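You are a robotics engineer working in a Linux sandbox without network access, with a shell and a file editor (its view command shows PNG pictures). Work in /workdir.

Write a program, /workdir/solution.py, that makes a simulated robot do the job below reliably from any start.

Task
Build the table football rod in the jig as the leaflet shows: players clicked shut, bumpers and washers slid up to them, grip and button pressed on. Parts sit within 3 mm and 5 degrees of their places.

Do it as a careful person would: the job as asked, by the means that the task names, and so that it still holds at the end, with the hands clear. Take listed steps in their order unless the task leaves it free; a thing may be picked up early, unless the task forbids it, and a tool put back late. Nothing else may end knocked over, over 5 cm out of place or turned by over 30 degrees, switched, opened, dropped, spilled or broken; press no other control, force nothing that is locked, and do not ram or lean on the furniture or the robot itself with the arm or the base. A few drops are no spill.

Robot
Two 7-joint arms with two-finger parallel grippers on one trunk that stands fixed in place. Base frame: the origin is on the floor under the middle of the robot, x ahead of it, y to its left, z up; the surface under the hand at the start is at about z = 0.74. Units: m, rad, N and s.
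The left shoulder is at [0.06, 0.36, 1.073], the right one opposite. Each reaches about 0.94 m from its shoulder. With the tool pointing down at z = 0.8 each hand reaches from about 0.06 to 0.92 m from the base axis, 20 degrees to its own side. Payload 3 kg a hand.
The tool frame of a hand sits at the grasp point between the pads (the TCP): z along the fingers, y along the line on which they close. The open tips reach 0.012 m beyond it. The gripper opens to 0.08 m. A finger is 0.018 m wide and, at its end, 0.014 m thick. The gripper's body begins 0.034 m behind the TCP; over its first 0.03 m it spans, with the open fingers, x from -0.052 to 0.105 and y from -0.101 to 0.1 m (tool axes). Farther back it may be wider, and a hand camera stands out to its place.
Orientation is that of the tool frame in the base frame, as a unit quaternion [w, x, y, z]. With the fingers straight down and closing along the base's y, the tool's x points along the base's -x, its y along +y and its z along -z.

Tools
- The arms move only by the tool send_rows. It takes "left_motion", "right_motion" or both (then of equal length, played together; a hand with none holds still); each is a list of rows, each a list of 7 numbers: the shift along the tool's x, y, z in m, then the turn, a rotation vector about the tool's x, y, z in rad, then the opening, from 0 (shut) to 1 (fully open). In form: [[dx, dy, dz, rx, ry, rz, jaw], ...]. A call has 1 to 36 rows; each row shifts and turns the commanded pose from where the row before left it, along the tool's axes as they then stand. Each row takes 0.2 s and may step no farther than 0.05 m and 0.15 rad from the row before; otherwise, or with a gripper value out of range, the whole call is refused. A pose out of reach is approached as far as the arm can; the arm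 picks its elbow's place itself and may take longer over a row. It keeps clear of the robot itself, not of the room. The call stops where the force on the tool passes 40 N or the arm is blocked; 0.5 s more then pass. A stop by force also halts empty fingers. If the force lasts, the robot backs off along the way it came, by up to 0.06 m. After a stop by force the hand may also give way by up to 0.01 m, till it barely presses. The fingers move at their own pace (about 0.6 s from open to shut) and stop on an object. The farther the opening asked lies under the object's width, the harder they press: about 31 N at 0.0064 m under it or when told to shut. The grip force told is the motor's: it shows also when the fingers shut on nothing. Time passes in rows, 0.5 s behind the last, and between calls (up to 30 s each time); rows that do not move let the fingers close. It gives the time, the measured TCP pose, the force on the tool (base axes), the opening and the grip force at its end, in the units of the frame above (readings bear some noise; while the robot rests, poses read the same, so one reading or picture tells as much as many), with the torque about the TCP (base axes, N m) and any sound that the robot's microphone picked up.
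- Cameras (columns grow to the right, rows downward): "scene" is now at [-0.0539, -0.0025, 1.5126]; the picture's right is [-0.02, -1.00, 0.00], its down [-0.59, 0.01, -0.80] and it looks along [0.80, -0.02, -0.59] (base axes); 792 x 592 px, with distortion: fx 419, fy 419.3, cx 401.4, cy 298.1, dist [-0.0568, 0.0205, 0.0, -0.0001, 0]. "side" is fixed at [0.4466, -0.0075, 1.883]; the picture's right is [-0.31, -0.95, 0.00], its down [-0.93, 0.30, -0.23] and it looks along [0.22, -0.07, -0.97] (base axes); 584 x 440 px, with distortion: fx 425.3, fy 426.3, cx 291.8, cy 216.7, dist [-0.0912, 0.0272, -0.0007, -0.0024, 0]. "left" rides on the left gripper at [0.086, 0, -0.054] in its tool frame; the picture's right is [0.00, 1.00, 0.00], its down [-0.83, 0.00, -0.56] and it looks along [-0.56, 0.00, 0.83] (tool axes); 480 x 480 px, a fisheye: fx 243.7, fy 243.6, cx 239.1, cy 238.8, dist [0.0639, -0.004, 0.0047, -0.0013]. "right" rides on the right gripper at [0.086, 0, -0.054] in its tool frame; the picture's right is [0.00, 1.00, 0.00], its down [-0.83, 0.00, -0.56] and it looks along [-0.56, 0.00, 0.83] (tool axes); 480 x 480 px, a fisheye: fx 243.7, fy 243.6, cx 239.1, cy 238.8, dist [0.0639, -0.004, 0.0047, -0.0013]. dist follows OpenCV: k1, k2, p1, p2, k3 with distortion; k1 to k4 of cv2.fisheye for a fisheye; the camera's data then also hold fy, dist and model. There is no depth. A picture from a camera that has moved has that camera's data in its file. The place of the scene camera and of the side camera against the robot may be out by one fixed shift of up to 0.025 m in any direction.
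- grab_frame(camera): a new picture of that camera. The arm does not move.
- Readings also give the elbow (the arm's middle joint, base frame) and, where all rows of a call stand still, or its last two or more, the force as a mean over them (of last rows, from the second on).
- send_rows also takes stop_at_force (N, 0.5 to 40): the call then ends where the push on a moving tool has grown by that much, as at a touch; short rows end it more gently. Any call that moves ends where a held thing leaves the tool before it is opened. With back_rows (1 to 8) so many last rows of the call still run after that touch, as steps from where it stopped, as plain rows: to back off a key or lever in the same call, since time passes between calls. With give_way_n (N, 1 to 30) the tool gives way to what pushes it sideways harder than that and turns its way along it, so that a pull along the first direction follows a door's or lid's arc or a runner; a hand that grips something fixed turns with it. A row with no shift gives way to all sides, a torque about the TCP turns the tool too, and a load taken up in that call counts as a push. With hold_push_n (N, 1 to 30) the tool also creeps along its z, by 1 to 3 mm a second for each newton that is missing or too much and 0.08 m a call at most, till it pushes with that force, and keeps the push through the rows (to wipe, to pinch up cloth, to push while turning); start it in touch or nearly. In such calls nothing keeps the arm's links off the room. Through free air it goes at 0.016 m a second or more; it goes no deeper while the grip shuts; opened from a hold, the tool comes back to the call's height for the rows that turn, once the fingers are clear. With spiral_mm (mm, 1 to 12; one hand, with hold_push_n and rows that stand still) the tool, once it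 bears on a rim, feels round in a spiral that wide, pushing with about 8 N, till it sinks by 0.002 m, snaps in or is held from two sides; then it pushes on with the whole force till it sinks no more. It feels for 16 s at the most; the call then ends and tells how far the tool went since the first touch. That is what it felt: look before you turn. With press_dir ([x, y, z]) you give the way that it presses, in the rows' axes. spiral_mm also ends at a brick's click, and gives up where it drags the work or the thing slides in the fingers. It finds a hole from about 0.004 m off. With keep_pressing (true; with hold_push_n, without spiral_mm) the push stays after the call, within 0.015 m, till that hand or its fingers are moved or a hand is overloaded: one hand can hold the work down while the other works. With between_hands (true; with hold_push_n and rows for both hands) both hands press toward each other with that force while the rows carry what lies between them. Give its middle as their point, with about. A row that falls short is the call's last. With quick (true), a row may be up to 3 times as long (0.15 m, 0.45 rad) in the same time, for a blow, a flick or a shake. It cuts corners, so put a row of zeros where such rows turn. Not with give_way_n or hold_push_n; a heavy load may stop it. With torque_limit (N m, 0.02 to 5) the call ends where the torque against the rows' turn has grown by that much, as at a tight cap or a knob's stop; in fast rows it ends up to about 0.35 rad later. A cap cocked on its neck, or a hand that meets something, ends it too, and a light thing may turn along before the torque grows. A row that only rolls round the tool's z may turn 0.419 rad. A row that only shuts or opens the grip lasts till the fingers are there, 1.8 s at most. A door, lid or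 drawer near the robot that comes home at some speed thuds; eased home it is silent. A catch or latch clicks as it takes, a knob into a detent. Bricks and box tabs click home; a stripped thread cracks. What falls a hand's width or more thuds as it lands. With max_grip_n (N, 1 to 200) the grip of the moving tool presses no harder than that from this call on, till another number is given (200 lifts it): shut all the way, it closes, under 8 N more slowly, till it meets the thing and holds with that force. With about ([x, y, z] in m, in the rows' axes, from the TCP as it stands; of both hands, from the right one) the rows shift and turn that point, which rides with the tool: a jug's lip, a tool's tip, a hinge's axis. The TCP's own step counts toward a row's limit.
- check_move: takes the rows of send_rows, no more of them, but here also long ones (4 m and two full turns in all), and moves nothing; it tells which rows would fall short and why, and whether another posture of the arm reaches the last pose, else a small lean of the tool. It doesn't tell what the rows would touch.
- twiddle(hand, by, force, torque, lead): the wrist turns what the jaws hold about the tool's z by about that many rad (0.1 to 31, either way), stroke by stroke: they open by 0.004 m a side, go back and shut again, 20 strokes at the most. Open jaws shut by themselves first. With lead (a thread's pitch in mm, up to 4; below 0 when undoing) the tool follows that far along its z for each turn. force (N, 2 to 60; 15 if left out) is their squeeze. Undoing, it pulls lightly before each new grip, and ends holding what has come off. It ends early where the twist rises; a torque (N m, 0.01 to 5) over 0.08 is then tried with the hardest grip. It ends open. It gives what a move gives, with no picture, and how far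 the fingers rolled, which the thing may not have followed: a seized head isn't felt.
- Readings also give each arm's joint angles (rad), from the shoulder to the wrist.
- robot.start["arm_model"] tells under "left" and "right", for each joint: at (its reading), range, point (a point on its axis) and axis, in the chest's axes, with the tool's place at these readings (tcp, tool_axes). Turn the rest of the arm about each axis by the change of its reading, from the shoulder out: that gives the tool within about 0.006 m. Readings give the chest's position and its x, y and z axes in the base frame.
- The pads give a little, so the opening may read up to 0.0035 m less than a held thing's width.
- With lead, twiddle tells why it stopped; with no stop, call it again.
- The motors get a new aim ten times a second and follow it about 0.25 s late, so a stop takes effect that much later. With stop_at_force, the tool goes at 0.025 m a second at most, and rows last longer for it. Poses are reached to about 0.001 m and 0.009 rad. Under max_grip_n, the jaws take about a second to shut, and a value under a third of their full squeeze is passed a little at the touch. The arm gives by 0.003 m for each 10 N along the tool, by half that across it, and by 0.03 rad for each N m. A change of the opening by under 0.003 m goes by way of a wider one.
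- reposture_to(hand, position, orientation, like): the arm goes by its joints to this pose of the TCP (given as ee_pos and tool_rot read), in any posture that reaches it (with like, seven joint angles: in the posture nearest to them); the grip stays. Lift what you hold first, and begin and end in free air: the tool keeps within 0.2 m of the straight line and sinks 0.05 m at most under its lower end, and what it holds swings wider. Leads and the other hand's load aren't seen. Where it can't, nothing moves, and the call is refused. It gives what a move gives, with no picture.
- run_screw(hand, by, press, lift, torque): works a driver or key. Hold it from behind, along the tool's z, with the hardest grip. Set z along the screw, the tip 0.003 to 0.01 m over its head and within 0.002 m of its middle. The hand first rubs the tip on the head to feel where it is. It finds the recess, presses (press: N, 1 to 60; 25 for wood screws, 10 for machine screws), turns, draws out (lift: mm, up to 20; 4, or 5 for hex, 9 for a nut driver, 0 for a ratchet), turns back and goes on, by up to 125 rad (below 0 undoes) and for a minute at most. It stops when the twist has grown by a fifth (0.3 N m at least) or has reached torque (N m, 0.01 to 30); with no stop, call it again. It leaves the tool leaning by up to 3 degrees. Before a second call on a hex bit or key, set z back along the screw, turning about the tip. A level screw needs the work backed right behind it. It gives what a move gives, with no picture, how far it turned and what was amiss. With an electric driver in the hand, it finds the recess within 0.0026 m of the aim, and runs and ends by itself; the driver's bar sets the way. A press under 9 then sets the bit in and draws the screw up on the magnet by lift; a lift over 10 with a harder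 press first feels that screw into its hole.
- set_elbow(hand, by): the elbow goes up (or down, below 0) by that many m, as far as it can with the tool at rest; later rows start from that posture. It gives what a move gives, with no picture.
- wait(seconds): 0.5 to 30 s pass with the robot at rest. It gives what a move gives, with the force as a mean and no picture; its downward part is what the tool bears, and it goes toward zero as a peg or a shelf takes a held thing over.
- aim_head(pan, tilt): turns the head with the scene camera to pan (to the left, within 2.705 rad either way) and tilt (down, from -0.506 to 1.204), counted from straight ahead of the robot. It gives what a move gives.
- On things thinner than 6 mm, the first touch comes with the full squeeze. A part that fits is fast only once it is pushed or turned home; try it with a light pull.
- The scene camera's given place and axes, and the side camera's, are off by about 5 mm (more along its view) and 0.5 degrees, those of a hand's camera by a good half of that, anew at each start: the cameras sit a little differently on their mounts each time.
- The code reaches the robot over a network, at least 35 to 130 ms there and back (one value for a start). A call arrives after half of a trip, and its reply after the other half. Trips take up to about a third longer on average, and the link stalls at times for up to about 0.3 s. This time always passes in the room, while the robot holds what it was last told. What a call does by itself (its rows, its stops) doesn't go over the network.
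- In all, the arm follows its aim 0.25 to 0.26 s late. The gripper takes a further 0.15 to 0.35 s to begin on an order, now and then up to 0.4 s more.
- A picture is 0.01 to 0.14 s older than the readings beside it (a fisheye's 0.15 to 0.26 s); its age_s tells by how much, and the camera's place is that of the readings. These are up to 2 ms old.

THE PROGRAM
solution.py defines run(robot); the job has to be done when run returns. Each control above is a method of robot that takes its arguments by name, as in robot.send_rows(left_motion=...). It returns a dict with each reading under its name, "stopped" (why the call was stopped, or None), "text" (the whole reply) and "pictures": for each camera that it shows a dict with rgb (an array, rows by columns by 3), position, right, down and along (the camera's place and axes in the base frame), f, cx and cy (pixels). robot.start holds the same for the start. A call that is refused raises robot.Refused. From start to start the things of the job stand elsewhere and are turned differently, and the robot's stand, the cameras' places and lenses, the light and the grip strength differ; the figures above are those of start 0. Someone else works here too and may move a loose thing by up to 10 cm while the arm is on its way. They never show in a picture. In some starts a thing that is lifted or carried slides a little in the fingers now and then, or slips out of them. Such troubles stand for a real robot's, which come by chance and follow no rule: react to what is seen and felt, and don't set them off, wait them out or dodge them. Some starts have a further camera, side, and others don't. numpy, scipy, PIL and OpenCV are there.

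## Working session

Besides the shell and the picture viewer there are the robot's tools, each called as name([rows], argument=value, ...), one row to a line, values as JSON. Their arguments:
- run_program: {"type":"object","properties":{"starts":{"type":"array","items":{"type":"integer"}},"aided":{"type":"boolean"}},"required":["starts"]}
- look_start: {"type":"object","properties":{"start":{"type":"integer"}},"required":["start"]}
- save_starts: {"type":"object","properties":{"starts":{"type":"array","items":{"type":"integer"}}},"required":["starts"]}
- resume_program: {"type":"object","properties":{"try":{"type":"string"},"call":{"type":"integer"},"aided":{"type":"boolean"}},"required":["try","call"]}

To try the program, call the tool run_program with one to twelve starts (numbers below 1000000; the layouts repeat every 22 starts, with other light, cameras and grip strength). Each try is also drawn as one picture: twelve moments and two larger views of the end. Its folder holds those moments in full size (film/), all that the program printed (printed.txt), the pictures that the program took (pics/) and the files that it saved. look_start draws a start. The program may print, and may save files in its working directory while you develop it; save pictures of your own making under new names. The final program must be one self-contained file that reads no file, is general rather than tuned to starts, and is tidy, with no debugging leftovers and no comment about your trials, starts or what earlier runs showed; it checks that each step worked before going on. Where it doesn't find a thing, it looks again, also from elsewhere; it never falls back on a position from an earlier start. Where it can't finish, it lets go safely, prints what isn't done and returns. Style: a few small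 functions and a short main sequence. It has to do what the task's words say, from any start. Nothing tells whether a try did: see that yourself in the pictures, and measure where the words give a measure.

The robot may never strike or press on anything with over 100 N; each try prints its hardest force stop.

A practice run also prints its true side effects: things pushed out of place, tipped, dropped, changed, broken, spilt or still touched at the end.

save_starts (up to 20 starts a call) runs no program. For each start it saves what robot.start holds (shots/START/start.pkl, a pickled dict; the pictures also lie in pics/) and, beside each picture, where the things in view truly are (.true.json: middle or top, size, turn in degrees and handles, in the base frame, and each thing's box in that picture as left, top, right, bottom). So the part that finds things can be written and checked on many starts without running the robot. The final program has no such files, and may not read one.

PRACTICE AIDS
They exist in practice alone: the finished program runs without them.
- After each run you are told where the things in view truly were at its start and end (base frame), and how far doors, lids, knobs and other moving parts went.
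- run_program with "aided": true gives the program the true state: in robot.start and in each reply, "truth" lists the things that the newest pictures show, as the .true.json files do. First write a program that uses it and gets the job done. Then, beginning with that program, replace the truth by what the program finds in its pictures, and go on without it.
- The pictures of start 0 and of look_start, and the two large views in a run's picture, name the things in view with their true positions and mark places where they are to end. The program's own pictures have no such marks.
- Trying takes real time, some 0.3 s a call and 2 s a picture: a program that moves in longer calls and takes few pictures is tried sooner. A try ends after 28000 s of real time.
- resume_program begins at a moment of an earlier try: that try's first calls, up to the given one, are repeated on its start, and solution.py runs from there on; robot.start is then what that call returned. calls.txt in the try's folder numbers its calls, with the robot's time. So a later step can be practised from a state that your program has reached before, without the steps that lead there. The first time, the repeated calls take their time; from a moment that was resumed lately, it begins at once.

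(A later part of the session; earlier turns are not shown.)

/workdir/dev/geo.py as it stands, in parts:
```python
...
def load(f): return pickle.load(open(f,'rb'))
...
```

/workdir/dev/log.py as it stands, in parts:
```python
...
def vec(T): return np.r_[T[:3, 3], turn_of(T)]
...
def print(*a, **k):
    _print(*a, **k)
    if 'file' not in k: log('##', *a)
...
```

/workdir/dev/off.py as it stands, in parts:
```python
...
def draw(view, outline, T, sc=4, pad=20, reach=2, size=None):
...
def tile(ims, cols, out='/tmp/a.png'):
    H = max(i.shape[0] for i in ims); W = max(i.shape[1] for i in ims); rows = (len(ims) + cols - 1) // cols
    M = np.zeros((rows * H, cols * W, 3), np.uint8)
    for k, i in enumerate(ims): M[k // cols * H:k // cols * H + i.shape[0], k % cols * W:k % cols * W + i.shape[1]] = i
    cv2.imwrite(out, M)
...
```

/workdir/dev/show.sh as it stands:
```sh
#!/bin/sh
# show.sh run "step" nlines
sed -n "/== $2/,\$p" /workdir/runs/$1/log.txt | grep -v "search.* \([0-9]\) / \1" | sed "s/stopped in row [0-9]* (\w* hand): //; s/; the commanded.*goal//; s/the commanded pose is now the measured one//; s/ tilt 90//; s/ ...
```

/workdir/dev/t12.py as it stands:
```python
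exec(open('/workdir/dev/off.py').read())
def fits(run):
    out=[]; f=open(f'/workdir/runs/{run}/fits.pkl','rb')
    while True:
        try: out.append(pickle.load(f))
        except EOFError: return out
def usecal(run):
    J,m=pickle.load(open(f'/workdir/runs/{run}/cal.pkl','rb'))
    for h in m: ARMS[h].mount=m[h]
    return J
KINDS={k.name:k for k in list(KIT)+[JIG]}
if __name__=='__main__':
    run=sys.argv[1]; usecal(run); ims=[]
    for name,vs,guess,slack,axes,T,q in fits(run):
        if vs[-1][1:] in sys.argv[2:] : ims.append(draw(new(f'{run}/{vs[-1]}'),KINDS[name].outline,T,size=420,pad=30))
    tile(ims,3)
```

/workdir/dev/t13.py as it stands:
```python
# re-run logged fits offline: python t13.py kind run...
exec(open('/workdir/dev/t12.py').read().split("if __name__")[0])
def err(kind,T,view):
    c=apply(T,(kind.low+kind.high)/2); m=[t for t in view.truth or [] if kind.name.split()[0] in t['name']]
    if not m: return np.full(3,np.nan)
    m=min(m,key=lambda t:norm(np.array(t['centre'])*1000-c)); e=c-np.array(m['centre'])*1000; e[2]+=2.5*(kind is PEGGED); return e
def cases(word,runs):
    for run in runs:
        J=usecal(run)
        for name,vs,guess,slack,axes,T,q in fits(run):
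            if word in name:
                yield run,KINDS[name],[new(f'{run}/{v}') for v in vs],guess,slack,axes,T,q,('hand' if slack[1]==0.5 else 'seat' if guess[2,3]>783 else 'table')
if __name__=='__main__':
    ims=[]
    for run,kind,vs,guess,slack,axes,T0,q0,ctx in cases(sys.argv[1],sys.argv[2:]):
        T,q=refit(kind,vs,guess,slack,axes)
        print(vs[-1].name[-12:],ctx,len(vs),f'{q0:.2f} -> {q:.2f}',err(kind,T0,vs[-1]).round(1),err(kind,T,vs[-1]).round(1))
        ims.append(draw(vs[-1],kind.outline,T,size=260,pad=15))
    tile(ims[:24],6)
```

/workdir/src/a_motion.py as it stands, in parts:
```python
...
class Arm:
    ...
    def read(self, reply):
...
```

```bash
cd /workdir && sh dev/show.sh 022_start4 "rod (" 26 200;  sh dev/show.sh 022_start3 "left striped" 22 200; grep -h "^jig" runs/022*/log.txt runs/020*/log.txt
```

```text
== rod (call 134, real 428s)
 fit rod [v032] q0.96 [905.3 -441.3 778.8] d [-2.6 -2.2 1.3 -0. -0. 0. ] err [0.2 -1.3 1.8] 
 fit rod [v032, v033] q0.94 [905.1 -440.5 777.1] d [-0.3 0.3 -0.4 0.3 0. -0. ] err [0.1 -0.5 1.7] 
 hop right last cost 0.0 open 50 [724. -612. 754. 0. 0. -0. 118.] -> [791. -130. 807. -0. 0. 0. 0.]
 creep c143 r [-0. -0. -25.] False off [0.3 0.8 -0.1] w30.6 F [0.5 -0.2 0.7]
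 creep c143 l [-0. -0. -25.] False off [0. 0.6 -0.1] w30.7 F [0.4 0. 0.1]
 fit rod [v034] q0.94 [809.9 -476.3 819.1] d [0.6 0.1 -0.2 0. 0.4 0.1] err [0.2 -1.3 -0.6] 
 c153 t249 r [810. -449.1 804.9] w13.6 F [-0.3 0.8 -1.9] {stop_a: 5} STOP 
 c153 t249 l [810.2 155. 808. ] w13.6 F [0.1 -0.8 0.2] {stop_a: 5} STOP 
 c154 t251 r [809.8 -449.1 803.9] w13.5 F [-0.7 0.8 -1.2] {stop_a: 5} STOP 
 c154 t251 l [809.6 155. 808.2] w13.6 F [0. -1.1 1.1] {stop_a: 5} STOP 
 creep c154 r [-0. -0. -20.] True off [0.4 0.3 12.3] w13.5 F [-0.7 0.8 -1.2]
 creep c154 l [-0. -0. -20.] True off [0.4 0.3 17.1] w13.6 F [0. -1.1 1.1]
 gap 13.1
## rod: the pegs have not found the holes in the rod
 state0
 c161 t261 r [904.6 -415.5 779.9] w13.5 F [-1.4 1.5 0.4] {stop_a: 5} STOP 
 c161 t261 l [904.4 189. 779.4] w13.6 F [-1.1 -1.4 -0.1] {stop_a: 5} STOP 
 c162 t262 r [904.6 -415.5 779.9] w13.5 F [-0.3 1.1 0.2] {stop_a: 5} STOP 
 c162 t262 l [904.4 189. 779.4] w13.6 F [-0.9 -0.8 1. ] {stop_a: 5} STOP 
 creep c162 r [-0. -0. -20.] True off [0.3 -0.2 4.4] w13.5 F [-0.3 1.1 0.2]
 creep c162 l [-0. -0. -20.] True off [0.4 0.2 4.2] w13.6 F [-0.9 -0.8 1. ]
 gap 0.4
 fit rod [v039] q0.96 [905.1 -440.1 777.4] d [0.1 0.7 -0.2 -0. -0. -0. ] err [0. -1.1 0.1] 
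 fit rod [v039, v040] q0.96 [905. -440.1 777.3] d [-0. 0.1 -0.2 -0. -0. -0. ] err [0. -1.1 0.1] 
 hop right last cost 0.0 open 50 [724. -612. 754. 0. 0. -0. 118.] -> [791. -130. 807. -0. 0. 0. 0.]
== left striped shell (call 231, real 715s)
 fit stripe [v050] q0.96 [671.1 -592.7 746.4] d [-0. 0.2 0. 0.2 0.2 -0.1] err [-0.1 0.1 0.5] 0.2 tilt 0
 fit stripe [v050, v051] q0.96 [671. -593. 746.1] d [-0. -0.2 -0.2 -0.8 0.7 -0. ] err [-0.1 -0.2 -0.1] 0.2 tilt 0
 hop right last cost 4.5 open 50 [664. -572. 755. -11. -4. 0. -72.] -> [788. 40. 808. -0. -12. 0. -0.]
 creep c240 r [-0. -0. -25.] False off [0.2 0.9 0.4] w49.9 F [0.1 0.1 -0.1]
 fit stripe [v052] q0.71 [810.4 39.4 828.7] d [-0.9 -0. 0.2 0.1 -3. 0.3] err [0.5 -0.5 0.5] -0.3 tilt 2
## left striped shell: the striped shell has slid too far in the fingers
 state0
 c252 t414 r [664.6 -571.3 755.9] w33.1 F [0. 0.4 2.2] {stop_a: 5} STOP 
 c253 t415 r [664.7 -571.4 756. ] w33.1 F [-0.1 0. 0.3] {stop_a: 5} STOP 
 creep c253 r [-0. -0. -20.] True off [0.8 0.2 4.4] w33.1 F [-0.1 0. 0.3]
 gap 0.4
 fit stripe [v057] q0.96 [671.6 -592.2 746.6] d [0.6 0.4 0.3 0.1 0. 0.2] err [-0.6 -0.4 -0.4] 0.3 tilt 0
 fit stripe [v057, v058] q0.96 [671.8 -592.5 746.3] d [0.1 -0.1 -0.1 -0.2 -0.6 -0. ] err [-0.5 -0.6 -0.9] 0.3 tilt 0
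 hop right last cost 4.5 open 50 [665. -571. 755. -11. -4. 0. -72.] -> [788. 40. 808. -0. -12. 0. -0.]
 creep c271 r [-0. -0. -25.] False off [-0.1 -0.1 0.3] w49.9 F [0.4 -0.3 -0.3]
 fit stripe [v059] q0.70 [814.9 39. 829.9] d [-0.7 -0.1 -1.1 0.2 -1.4 0.5] err [-0. 0.3 0.4] 0.1 tilt 0
 c280 t458 r [788. 39.9 809. ] w32.9 F [1.9 -1. -0.9] {stop_a: 5} snap
 c281 t459 r [788.4 40.3 808.9] w32.9 F [1. -0.7 0.3] {stop_a: 5} STOP 
 c282 t460 r [789. 40.6 808.7] w32.9 F [-0.1 0.5 0.5] {stop_a: 5} STOP 
 creep c282 r [-0. -0. -20.] True off [1. 0.3 5.2] w32.9 F [-0.1 0.5 0.5]
 gap 1.2
jig [ 810.1 -129.6  792.8   -0.     0.    -0. ] [ 0.8 -2.6 -3.6 -0.7 -0.2 -0.1] [ 2.6 -1.7 -0.9  0.   0.  -0.1]
jig [ 810.  -129.9  793.5   -0.     0.     0. ] [-1.8  0.5  3.   0.   0.4  0.2] [0.3 0.5 0.2 0.6 0.4 0.1]
jig [ 810.1 -129.6  793.5    0.    -0.     0. ] [ 1.3 -0.9 -0.5 -0.4  0.1 -0. ] [ 2.3 -2.7 -6.7 -0.1 -0.3  0.2]
jig [ 810.2 -129.9  792.7    0.     0.    -0. ] [-2.6 -1.  -2.2 -0.1 -0.  -0.2] [-1.9  0.   1.4  0.  -0.4 -0.2]
jig [ 810.4 -129.6  793.1    0.     0.    -0. ] [ 2.5  1.3  0.  -0.   0.   0.2] [ 0.3 -1.4  2.7  0.1 -0.2  0.1]
jig [ 810.2 -179.6  792.8   -0.     0.     0.1] [-2.1 -2.2 -3.8 -0.2 -0.1 -0.2] [-0.2  0.6 -3.4 -0.1 -0.1 -0.2]
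jig [ 810.1 -129.8  793.5    0.     0.     0.1] [ 0.2 -2.8 -4.3 -0.7 -0.1 -0.1] [ 2.7 -1.4 -1.5 -0.1  0.  -0.2]
jig [ 809.9 -130.   793.9   -0.     0.    -0. ] [-1.6  1.   2.7  0.1  0.4  0.2] [0.5 0.9 0.1 0.6 0.3 0.1]
jig [ 810.2 -129.6  793.3   -0.     0.     0. ] [ 1.1 -1.2 -0.1 -0.4  0.1  0. ] [ 2.1 -2.3 -6.7  0.  -0.2  0.3]
jig [ 810.4 -130.   793.     0.     0.    -0. ] [ 1.2 -0.1  4.9 -0.5 -0.2  0.2] [-0.6 -0.3  0.6 -0.3 -0.5  0.2]
jig [ 810.2 -129.8  793.1   -0.     0.     0. ] [-2.9 -1.  -2.8 -0.2  0.1 -0.2] [-2.1  0.3  1.2 -0.  -0.3 -0.3]
jig [810.   69.9 793.    0.    0.   -0. ] [-0.9  0.1  1.4 -0.4  0.2 -0.1] [ 0.2 -2.6  1.7 -0.4  0.   0. ]
```

```bash
cd /workdir && cat > /tmp/t.py <<'E'
exec(open('/workdir/dev/t13.py').read().rsplit("if __name__",1)[0])
ims=[]
for r in '022_start5','020_start5':
  for run,kind,vs,guess,slack,axes,T0,q0,ctx in list(cases('bumper',[r])):
    if ctx=='table' and guess[1,3]>-100 and len(ims)<(4 if r[2]=='2' else 8):
        print(vs[-1].name,vec(guess),vec(vs[-1].tool),q0)
        ims+=[draw(vs[-1],kind.outline,guess,size=390,pad=25),draw(vs[-1],kind.outline,T0,size=390,pad=25)]
tile(ims,4)
E
python /tmp/t.py; sh dev/show.sh 020_start5 "left bumper" 5 200; grep -n "c184\|c195" -m2 runs/022_start8/log.txt | cut -c1-300; python - <<'E'
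import pickle
for n in (0,3,4,8,14):
    s=pickle.load(open(f'/workdir/shots/{n}/start.pkl','rb')); print(n,s['chest position'],s['arm_model']['left']['range'] if 'range' in s['arm_model']['left'] else s['arm_model']['left'].keys())
E
```

```text
022_start5/v071 [638.56   4.2  763.04   0.     0.    92.71] [ 638.      4.7   836.7  -179.64   -4.2    -0.52] 0.4807692307692308
022_start5/v076 [638.56   4.2  763.04   0.     0.    92.71] [ 638.      2.7   838.7  -179.52   -4.02   -0.54] 0.5
020_start5/v095 [639.     4.6  762.68  -0.     0.03 176.09] [639.3    3.3  837.3  128.79 120.6    5.35] 0.8653846153846154
020_start5/v096 [ 637.97    3.82  760.17    0.     -0.13 -179.34] [637.4    2.6  789.8  124.33 125.51   5.49] 0.75
== left bumper (call 379, real 1059s)
 fit bumper [v095] q0.87 [638. 3.8 760.2] d [-1. -0.8 -2.5 -0.1 0. 4.6] err [-1. -1.2 -2.8] 
 fit bumper [v095, v096] q0.75 [638.1 4.5 762. ] d [0.2 0.6 1.9 -0. -0. -0.5] err [-0.9 -0.5 -1. ] 
 hop left last cost 2.0 open 46 [638. 7. 767. -0. -5. 0. -90.] -> [809. 72. 798. -0. -14. 0. -90.]
 c387 t668 l [638.2 7.8 767. ] w45.7 F [-0.7 -0.1 -0.1] {stop_a: 6} 
74:   c184 t316 r [ 907.5 -414.5  804.4] w30.1 F [0.5 0.2 0. ] {} out of reach 
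75:   c184 t316 l [902.5 187.7 816.1] w30.7 F [ 0.3  0.1 -1.6] {} out of reach 
0 [0.0001, 0.0001, 1.073] [[-2.86234, 2.86234], [-1.72788, 1.72788], [-2.86234, 2.86234], [0.10472, 3.03687], [-2.86234, 2.86234], [-0.57596, 3.12414], [-3.64774, 2.07694]]
3 [0.0001, 0.0002, 1.0729] [[-2.86234, 2.86234], [-1.72788, 1.72788], [-2.86234, 2.86234], [0.10472, 3.03687], [-2.86234, 2.86234], [-0.57596, 3.12414], [-3.64774, 2.07694]]
4 [-0.0002, -0.0001, 1.0728] [[-2.86234, 2.86234], [-1.72788, 1.72788], [-2.86234, 2.86234], [0.10472, 3.03687], [-2.86234, 2.86234], [-0.57596, 3.12414], [-3.64774, 2.07694]]
8 [-0.0001, -0.0001, 1.0728] [[-2.86234, 2.86234], [-1.72788, 1.72788], [-2.86234, 2.86234], [0.10472, 3.03687], [-2.86234, 2.86234], [-0.57596, 3.12414], [-3.64774, 2.07694]]
14 [-0.0, -0.0, 1.073] [[-2.86234, 2.86234], [-1.72788, 1.72788], [-2.86234, 2.86234], [0.10472, 3.03687], [-2.86234, 2.86234], [-0.57596, 3.12414], [-3.64774, 2.07694]]
```

View /tmp/a.png

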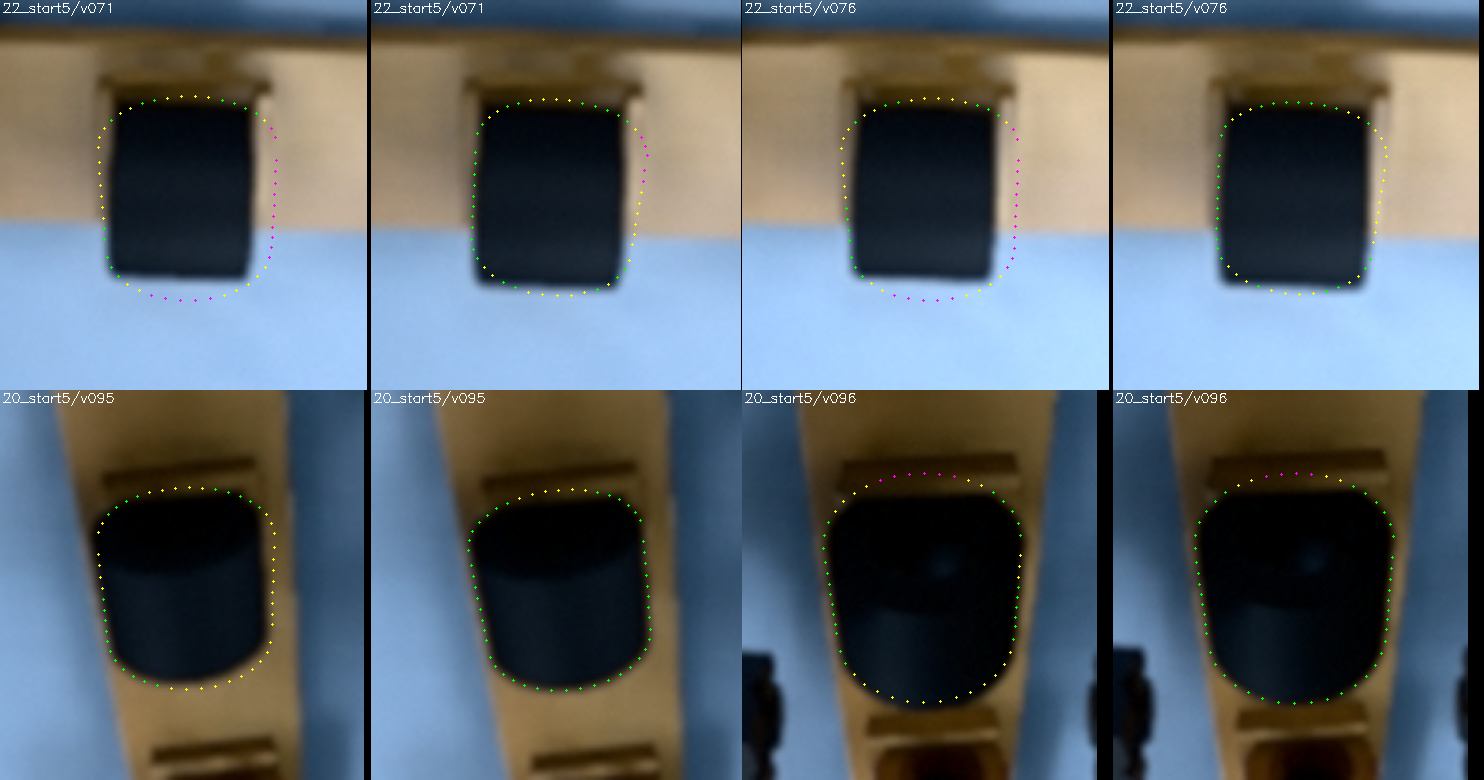

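```bash
cd /workdir && cat src/a_motion.py src/b_vision.py
```

```text
"""Builds the table football rod in its jig with two arms, guided by the hand cameras and by feel.

Lengths are in mm, angles in degrees and poses 4 x 4 matrices in the base frame.
"""
import functools
import itertools
from collections import namedtuple

import cv2
import numpy as np
from scipy.spatial.transform import Rotation

X, Y, Z = np.eye(3)


class Trouble(Exception):
    """A step did not work."""


# ---------------------------------------------------------------- poses

def pose(place=(0, 0, 0), turn=(0, 0, 0)):
    """The pose with this place and rotation vector."""
    T = np.eye(4)
    T[:3, :3], T[:3, 3] = Rotation.from_rotvec(np.radians(turn)).as_matrix(), place
    return T


def shift(x=0.0, y=0.0, z=0.0):
    return pose((x, y, z))


def spin(axis, degrees):
    return pose(turn=axis * degrees)


def raised(T, by):
    return shift(z=by) @ T


def inv(T):
    return np.linalg.inv(T)


def apply(T, points):
    return np.asarray(points) @ T[:3, :3].T + T[:3, 3]


def turn_of(T):
    return np.degrees(Rotation.from_matrix(T[:3, :3]).as_rotvec())


def moved(T, by, turn=(0, 0, 0)):
    """T shifted and turned about its own origin, both in base axes."""
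    return pose(T[:3, 3] + by, turn) @ pose(-T[:3, 3]) @ T


def heading(T):
    return np.degrees(np.arctan2(T[1, 0], T[0, 0]))


def wrap(degrees):
    return (degrees + 180) % 360 - 180


def norm(v):
    return np.linalg.norm(v, axis=-1)


def unit(v):
    return v / (norm(v)[..., None] + 1e-12)


def close(A, B, distance, angle):
    return norm((A - B)[:3, 3]) < distance and norm(turn_of(inv(A) @ B)) < angle


DOWN = spin(Y, 180)


def hand(x=0.0, y=0.0, z=0.0, yaw=0.0, lean=0.0):
    """A tool pose with the fingers down, turned by yaw and then leaning so that they point ahead."""
    return shift(x, y, z) @ spin(Y, -lean) @ spin(Z, yaw) @ DOWN


# ---------------------------------------------------------------- the arms

CAMERA = shift(86, 0, -54) @ spin(Y, -34.23) @ spin(Z, 90)


class Arm:
    """One arm: its last reading, its aim and opening, its camera's mount, its load and the load's pose in the hand."""

    def __init__(self, robot, name):
        self.robot, self.name, self.mount = robot, name, CAMERA
        self.side = 1 if name == 'left' else -1
        self.shoulder = 1000 * (np.array(robot.start['chest position']) + robot.start['arm_model'][name]['point'][0])
        self.load, self.held, self.snapped, self.popped = None, None, False, False
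        self.read(robot.start)
        self.aim, self.opening = self.pose, self.width

    def read(self, reply):
        w, x, y, z = reply[self.name + '_tool_rot']
        turn = np.degrees(Rotation.from_quat([x, y, z, w]).as_rotvec())
        self.pose = pose(1000 * np.array(reply[self.name + '_ee_pos']), turn)
        self.force = np.array(reply[self.name + '_ft_force'])
        self.width = 1000 * reply[self.name + '_width']
        sounds = reply['text'].partition('heard:')[2].split('\n')[0]
        self.snapped = (self.snapped or 'snap' in sounds) and 'pop' not in sounds.rpartition('snap')[2]
        self.popped |= 'pop' in sounds
        self.reply = reply

    def mid_yaw(self, T):
        """The yaw at which the last wrist joint stands in the middle of its range."""
        out = T[:3, 3] - 207 * T[:3, 2] - self.shoulder
        return np.degrees(np.arctan2(out[1], out[0])) - 45 * self.side

    def split(self, T):
        """A tool pose as place, lean (a level rotation vector) and yaw within the wrist's range."""
        axis = np.cross(-Z, T[:3, 2])
        lean = unit(axis) * np.degrees(np.arctan2(norm(axis), -T[2, 2]))
        middle = self.mid_yaw(T)
        return np.r_[T[:3, 3], lean, middle + wrap(heading(pose(turn=-lean) @ T @ DOWN) - middle)]

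    def stretch(self, T):
        """How far the wrist is from the shoulder at this tool pose."""
        out = T[:3, 3] - 207 * T[:3, 2] - self.shoulder
        along = out @ T[:3, 2]
        return np.hypot(along, norm(out - along * T[:3, 2]) - 88)

    def reaches(self, T, spare=0.0):
        return self.stretch(T) < 714 - spare and abs(self.split(T)[6] - self.mid_yaw(T)) < 155


def leg(starts, goals, step):
    """Poses along straight lines, equally many for each arm."""
    ends = {arm: (arm.split(starts[arm]), arm.split(goal)) for arm, goal in goals.items()}
    rows = max(max(norm(b[:3] - a[:3]) / step, (norm(b[3:6] - a[3:6]) + abs(b[6] - a[6])) / 8) for a, b in ends.values())
    return {arm: [pose(s[:3], s[3:6]) @ spin(Z, s[6]) @ DOWN for s in np.linspace(a, b, int(rows) + 2)[1:]]
            for arm, (a, b) in ends.items()}


def play(paths, **options):
    """Sends each arm through its list of poses. Returns why it stopped early, or None."""
    for first in range(0, len(next(iter(paths.values()))), 36):
        motion = {}
        for arm, path in paths.items():
            rows = motion[arm.name + '_motion'] = []
            for T in path[first:first + 36]:
                step, arm.aim = inv(arm.aim) @ T, T
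                rows.append([*(step[:3, 3] / 1000).tolist(), *np.radians(turn_of(step)).tolist(), min(arm.opening / 80, 1.0)])
        reply = arm.robot.send_rows(**motion, **options)
        cut = reply['stopped'] or ('out of reach' if 'out of reach' in reply['text'] else None)
        for arm in paths:
            arm.read(reply)
            if cut or 'hold_push_n' in options:
                arm.aim = arm.pose
        if cut:
            return cut
    return None


def move(*stages, step=40, rest=0, **options):
    """Moves through stages, each a dict of arm: pose, then stands still for some rows."""
    paths = {arm: [arm.aim] for arm in stages[0]}
    for goals in stages:
        for arm, poses in leg({arm: path[-1] for arm, path in paths.items()}, goals, step).items():
            paths[arm] += poses + poses[-1:]
    return play({arm: path[1:] + path[-1:] * rest for arm, path in paths.items()}, **options)


def go(*stages, **options):
    """A move that has to get to its end."""
    cut = move(*stages, **options)
    if cut:
        raise Trouble(cut)


def towards(goals, gain=1.0):
    """The aims that make up for so much of the way from the measured poses to the goals."""
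    return {arm: moved(arm.aim, gain * (goal - arm.pose)[:3, 3], gain * turn_of(goal @ inv(arm.pose))) for arm, goal in goals.items()}


def settle(goals, within=0.6):
    """Corrects the aims until the measured poses are within so many mm and degrees of the goals."""
    for gain in 1.0, 0.6, 0.5:
        if not all(close(arm.pose, goal, within, within) for arm, goal in goals.items()):
            go(towards(goals, gain))


def creep(goals, way, force, stride=4, step=1):
    """Comes to the goals along a straight way, correcting the aims at every stride. Returns whether the tools bore on something."""
    for share in np.linspace(1, 0, int(np.ceil(norm(way) / stride)) + 1):
        poses = {arm: moved(goal, -share * way) for arm, goal in goals.items()}
        if all(move(towards(poses), step=step, stop_at_force=force) for _ in range(2)):
            return True
    return False


def set_jaws(arms, opening):
    """Opens or shuts the fingers and waits for them."""
    for arm in arms:
        arm.opening = opening
    return play({arm: [arm.aim] * 6 for arm in arms})


# ---------------------------------------------------------------- pictures

RED, DARK, WHITE, BROWN, YELLOW, BLUE = range(6)
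ANY = -1


def likeness(rgb):
    """How much a pixel looks like each of the colours; a step of 1 is a clear edge."""
    r, g, b = np.moveaxis(rgb + 10, -1, 0)
    top, low = np.maximum(np.maximum(r, g), b), np.minimum(np.minimum(r, g), b)
    return np.stack([np.minimum((2 * r - 2.6 * g + 0.6 * b) / (r + g), 0.8) / 0.22, -np.log(top) / 0.25,
                     low / top / 0.14 + np.log(top) / 0.6, (r - g) / (r + g) / 0.05, (g - b) / (g + b) / 0.15], -1)


def contrasts(inner, outer):
    """How clearly each of the colours ends between two pixels, and last how clearly they differ at all."""
    return np.dstack([likeness(inner) - likeness(outer), norm(np.log((inner + 10) / (outer + 10))) / 0.3])


def shades(rgb, light):
    """How surely each pixel has each of the colours, from 0 to 1."""
    r, g, b = np.moveaxis(rgb + 10, -1, 0)
    redder, greener, bright = (r - g) / (r + g), (g - b) / (g + b), rgb.max(-1) / light
    lit = (bright - 0.4) / 0.2
    return np.clip([(redder - 0.2) / 0.2, 1 - lit, np.minimum((0.1 - np.hypot(redder + 0.02, greener)) / 0.04, lit - 0.7),
                    np.minimum((0.08 - abs(redder - 0.2)) / 0.04, greener / 0.1), np.minimum(greener / 0.1 - 2.5, (0.2 - redder) / 0.05),
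                    np.minimum(-(redder + greener) / 0.05 - 2, lit + 0.5)], 0, 1)


class View:
    """A picture from a hand camera, with the tool pose at which it was taken."""

    def __init__(self, arm):
        picture = arm.robot.grab_frame(camera=arm.name)['pictures'][arm.name]
        self.arm, self.width = arm, arm.width
        self.rgb = np.asarray(picture['rgb'], np.float32)
        self.light = np.percentile(self.rgb.max(2), 75)
        self.focal, self.centre = np.array([picture['f'], picture['fy']]), np.array([picture['cx'], picture['cy']])
        self.lens = np.r_[picture['dist'][::-1], 1]
        axes = Rotation.from_matrix(np.transpose([picture[name] for name in ('right', 'down', 'along')])).as_matrix()
        self.tool = arm.pose.copy()
        self.tool[:3, :3] = axes @ CAMERA[:3, :3].T

    @property
    def camera(self):
        return self.tool @ self.arm.mount

    def project(self, points):
        """The pixels of points given in the camera's frame."""
        angle = np.arctan2(norm(points[..., :2]), points[..., 2])
        return unit(points[..., :2]) * (angle * np.polyval(self.lens, angle ** 2))[..., None] * self.focal + self.centre

    def on_level(self, pixels, z):
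        """The points at height z that these pixels show."""
        flat = (pixels - self.centre) / self.focal
        angle = norm(flat)
        for _ in range(10):
            angle = norm(flat) / np.polyval(self.lens, angle ** 2)
        rays = np.c_[unit(flat) * np.sin(angle)[:, None], np.cos(angle)] @ self.camera[:3, :3].T
        return self.camera[:3, 3] + rays * ((z - self.camera[2, 3]) / np.minimum(rays[:, 2], -0.05))[:, None]

    def shows(self, points):
        """Which points are near, in the picture, and hidden neither by the fingers nor by the gripper's body."""
        local, eye = apply(inv(self.tool), points), self.arm.mount[:3, 3]
        seen = apply(inv(self.arm.mount), local)
        clear = (norm(seen) < 450) & (unit(seen)[..., 2] > 0.47) & (abs(self.project(seen) - self.rgb.shape[0] / 2) < 232).all(-1)
        for x, low, inner in (27, -35, 0), (10, 11, self.width / 2 + 1.5), (-10, 11, self.width / 2 + 1.5):
            passing = eye + (local - eye) * ((eye[0] - x) / np.maximum(eye[0] - local[..., 0], 1e-6))[..., None]
            clear &= (local[..., 0] > x) | (passing[..., 2] > low) | (abs(passing[..., 1]) < inner)
        return clear

    def sample(self, pixels):
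        return cv2.remap(self.rgb, pixels.astype(np.float32), None, cv2.INTER_LINEAR)

    def shades_at(self, points):
        """The shades at a two-dimensional array of points; none where they are hidden."""
        return shades(self.sample(self.project(apply(inv(self.camera), points))), self.light) * self.shows(points)

    def edges(self, outline, T):
        """The visible edge points of an outline at pose T: in the camera's frame, as pixels, their normals, colours."""
        to_camera = inv(self.camera) @ T
        edge = outline(inv(to_camera)[:3, 3])
        edge = edge[self.shows(apply(T, edge[:, :3]))]
        points = apply(to_camera, edge[:, :3])
        pixels = self.project(points)
        along, out = (self.project(apply(to_camera, edge[:, :3] + 0.1 * edge[:, k:k + 3])) - pixels for k in (3, 6))
        normals = unit(along[:, ::-1] * [1, -1])
        return points, pixels, normals * np.sign((normals * out).sum(1))[:, None], edge[:, 9].astype(int)

    def misses(self, pixels, normals, colours, reach):
        """How many pixels outward the picture's edges lie, and where there is an edge at all."""
        steps, rows = np.arange(-reach - 2.5, reach + 2.6, 0.5), np.arange(len(pixels))
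        lines = pixels[:, None] + steps[:, None] * normals[:, None]
        rgb = sum(self.sample(lines + k * (normals[:, ::-1] * [1, -1])[:, None]) for k in (-1, 0, 1)) / 3
        drops = contrasts(rgb[:, 2:-8], rgb[:, 8:-2])[rows, :, colours]
        best = np.argmax(drops * (1 - 0.4 * abs(steps[5:-5]) / reach), 1)
        window = rgb[rows[:, None], best[:, None] + np.arange(11)]
        slope = np.maximum((np.diff(window, axis=1) * (window[:, 9] - window[:, 1])[:, None]).sum(2), 0) ** 2 + 1e-6
        return steps[best] + slope @ (0.25 + 0.5 * np.arange(10)) / slope.sum(1), drops[rows, best] > 1


def fit(outline, views, guess, slack, reaches=(6, 4, 2, 2), axes=np.eye(3), calibrate=()):
    """Moves a pose until its outline lies on the pictures' edges. Returns it, and the share of the outline found.

    slack tells how far the guess may be off along and about the axes. The camera mounts of the arms to calibrate move too.
    """
    T, stiffness = guess, 1 / np.r_[slack, [4, 4, 4, 0.5, 0.5, 0.5] * len(calibrate)] ** 2
    for reach in reaches:
        rows, count = [np.zeros((0, len(stiffness) + 1))], 0
        for view in views:
            points, pixels, normals, colours = view.edges(outline, T)
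            if len(points):
                miss, found = view.misses(pixels, normals, colours, reach)
                slope = ((view.project(points[:, None] + 0.01 * np.eye(3)) - pixels[:, None]) * normals[:, None]).sum(2) * 100
                along, levers = slope @ view.camera[:3, :3].T @ axes, (apply(view.camera, points) - T[:3, 3]) @ axes
                mounts = [np.c_[-slope, np.radians(np.cross(slope, points))] * (arm is view.arm) for arm in calibrate]
                rows.append(np.column_stack([miss, along, np.radians(np.cross(levers, along)), *mounts])[found])
                count += len(points)
        misses, slopes, step = np.vstack(rows)[:, 0], np.vstack(rows)[:, 1:], 0 * stiffness
        remounts = [np.r_[D[:3, 3], turn_of(D)] for D in (inv(CAMERA) @ arm.mount for arm in calibrate)]
        strayed = np.concatenate([(T - guess)[:3, 3] @ axes, turn_of(T @ inv(guess)) @ axes, *remounts])
        for scale in reach * np.array([0.6, 0.4, 0.25, 0.18, 0.18]):
            weighted = slopes.T / (scale ** 2 + (misses - slopes @ step) ** 2) / 4
            step = np.linalg.solve(weighted @ slopes + np.diag(stiffness), weighted @ misses - stiffness * strayed)
        T = moved(T, axes @ step[:3], axes @ step[3:6])
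        for arm, change in zip(calibrate, step[6:].reshape(-1, 2, 3)):
            arm.mount = arm.mount @ pose(*change)
    return T, np.sum(abs(misses - slopes @ step) < 1) / max(count, 15)


# ---------------------------------------------------------------- outlines

def edge(points, along, out, colour):
    """Rows of point, direction, direction away from the colour, and colour."""
    return np.c_[points, np.broadcast_to(along, points.shape), np.broadcast_to(out, points.shape), [colour] * len(points)]


def line(a, b, out, colour, spacing=2.5):
    a, b = np.array(a, float), np.array(b, float)
    return edge(np.linspace(a, b, int(norm(b - a) / spacing) + 3)[1:-1], unit(b - a), out, colour)


RAYS = np.array([[np.cos(a), 0, np.sin(a)] for a in np.radians(np.arange(5, 360, 10))])


def band(eye, y, radius, out, colour):
    """The visible half of a colour's border round the y axis."""
    return edge(RAYS * radius + Y * y, np.cross(RAYS, Y), out * Y, colour)[RAYS @ unit(eye - Y * y) > 0.3]


def flanks(eye, y0, y1, radius, colour):
    """The two straight borders of a cylinder along the y axis."""
    towards, spread = np.arctan2(eye[2], eye[0]), np.arccos(min(radius / np.hypot(eye[0], eye[2]), 1))
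    outs = [np.array([np.cos(a), 0, np.sin(a)]) for a in (towards - spread, towards + spread)]
    return np.vstack([line(out * radius + Y * y0, out * radius + Y * y1, out, colour, 3) for out in outs])


def drum(eye, half, radius, rounding, colour):
    """The silhouette of a cylinder along the y axis, with rounded rims."""
    lines = [flanks(eye, rounding - half, half - rounding, radius, colour)]
    for out in -Y, Y:
        centres = RAYS * (radius - rounding) + out * (half - rounding)
        across, along = ((eye - centres) * RAYS).sum(1), (eye - centres) @ out
        normals = unit(abs(along)[:, None] * RAYS + abs(across)[:, None] * out)
        lines.append(edge(centres + rounding * normals, np.cross(RAYS, Y), normals, colour)[across * along < 0])
    return np.vstack(lines)


def jig_outline(eye):
    """The dark figures on the floors of the three nests, from the rod's axis over the middle one."""
    head = RAYS[::2][:, [0, 2, 1]]
    figure = [edge(head * 10.65 + X * 29.4, np.cross(head, Z), head, DARK), line((15.6, -8, 0), (15.6, 8, 0), X, DARK)]
    for side in (-1, 1):
        for x0, x1, half in (-79, -68.6, 9.3), (-68.6, -44, 7.65), (-42, -24.15, 12.35), (-24.15, 15.6, 15.05):
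            figure.append(line((x0, side * half, 0), (x1, side * half, 0), side * Y, DARK, 3.5))
        figure.append(line((-44, side * 7.65, 0), (-44, side * 12.35, 0), -X, DARK))
    figures = np.vstack([np.vstack(figure) + np.r_[0, y, -13, np.zeros(7)] for y in (-170, 0, 170)])
    return figures[abs(figures[:, 1] - eye[1]) < 2 * eye[2] + 30]


def shell_outline(eye, back):
    """Half a player, head along x, from the middle of its thickness at the groove. back is +1 if its back is up."""
    seen = np.array([eye[0], eye[1], back * eye[2] + 6.5])

    def border(axis, out, wall, span, thick, colour, joint=0.0):
        """The silhouette of a wall that is sharp at the mating face (depth 0) and rounded at the back."""
        section = [(0, joint), (0, thick - 2.5), (0.75, thick - 0.75), (2.5, thick)] if seen[2] > 0 or not joint else [(0, 0)]
        inset, depth = max(section, key=lambda c: (out * (wall - seen[axis]) - c[0]) / (abs(seen[2] - c[1]) + 1e-6))
        ends = [np.r_[np.roll([wall - out * inset, along], axis), back * (depth - 6.5)] for along in span]
        return line(*ends, out * np.eye(3)[axis], colour)

    lines = [border(0, -1, -85.8, (-8, 8), 12.6, DARK), border(0, 1, -70, (-7, 7), 12.6, DARK, 6.5),
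             border(0, -1, -44, (-7, 7), 12.6, WHITE, 8), border(0, 1, -24, (-11, 11), 12.6, WHITE, 10)]
    for side in (-1, 1):
        lines.append(border(0, 1, 16, (9 * side, 15 * side), 13, RED))
        for span, half, thick, colour in (((-84, -72), 11, 12.6, DARK), ((-67, -47), 9, 8.7, RED), ((-42, -26), 14, 12.6, WHITE),
                                          ((-23, -8), 16.9, 13, RED), ((8, 15), 16.9, 13, RED)):
            lines.append(border(1, side, side * half, span, thick, colour))
    return np.vstack(lines)


def pegged_outline(eye):
    return shell_outline(eye, -1)


def striped_outline(eye):
    stripes = [line((-19, y + 2.2 * side, 6.4), (11, y + 2.2 * side, 6.4), side * Y, WHITE, 6) for y in (-8, 0, 8) for side in (-1, 1)]
    ends = [line((x, y - 1, 6.4), (x, y + 1, 6.4), out * X, WHITE) for y in (-8, 0, 8) for x, out in ((-21.1, -1), (13.4, 1))]
    return np.vstack([shell_outline(eye, 1)] + (stripes + ends if eye[2] > 0.6 * norm(eye[:2]) else []))


def bumper_outline(eye):
    return drum(eye, 12, 15, 1.5, DARK)


def washer_outline(eye):
    """The washer's silhouette, and the gap that is seen through its bore."""
    bore = [edge(RAYS * 7.6 + Y * y, np.cross(RAYS, Y), -RAYS, ANY)[RAYS @ eye * eye[1] * y > (eye[0] ** 2 + eye[2] ** 2) / 2]
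            for y in (-2, 2)]
    return np.vstack([drum(eye, 3.5, 15, 1.5, ANY)] + bore)


def grip_outline(eye):
    """The grip, with its rings and its bore towards +y."""
    rings = [band(eye, y + out, 14.4, out, DARK) for y in (24.1, 30, 35.9) for out in (-1, 1)]
    return np.vstack([drum(eye, 48, 14.5, 1, BROWN)] + rings)


def button_outline(eye):
    """The button's head, with the stem towards +y."""
    return drum(eye, 6, 13.3, 1.5, RED)


def rod_outline(eye):
    """The rod's yellow band, from its middle; the rod runs along +y."""
    return np.vstack([flanks(eye, -19, 19, 6.8, YELLOW), band(eye, -20.25, 6.8, -1, YELLOW), band(eye, 20.25, 6.8, 1, YELLOW)])
```

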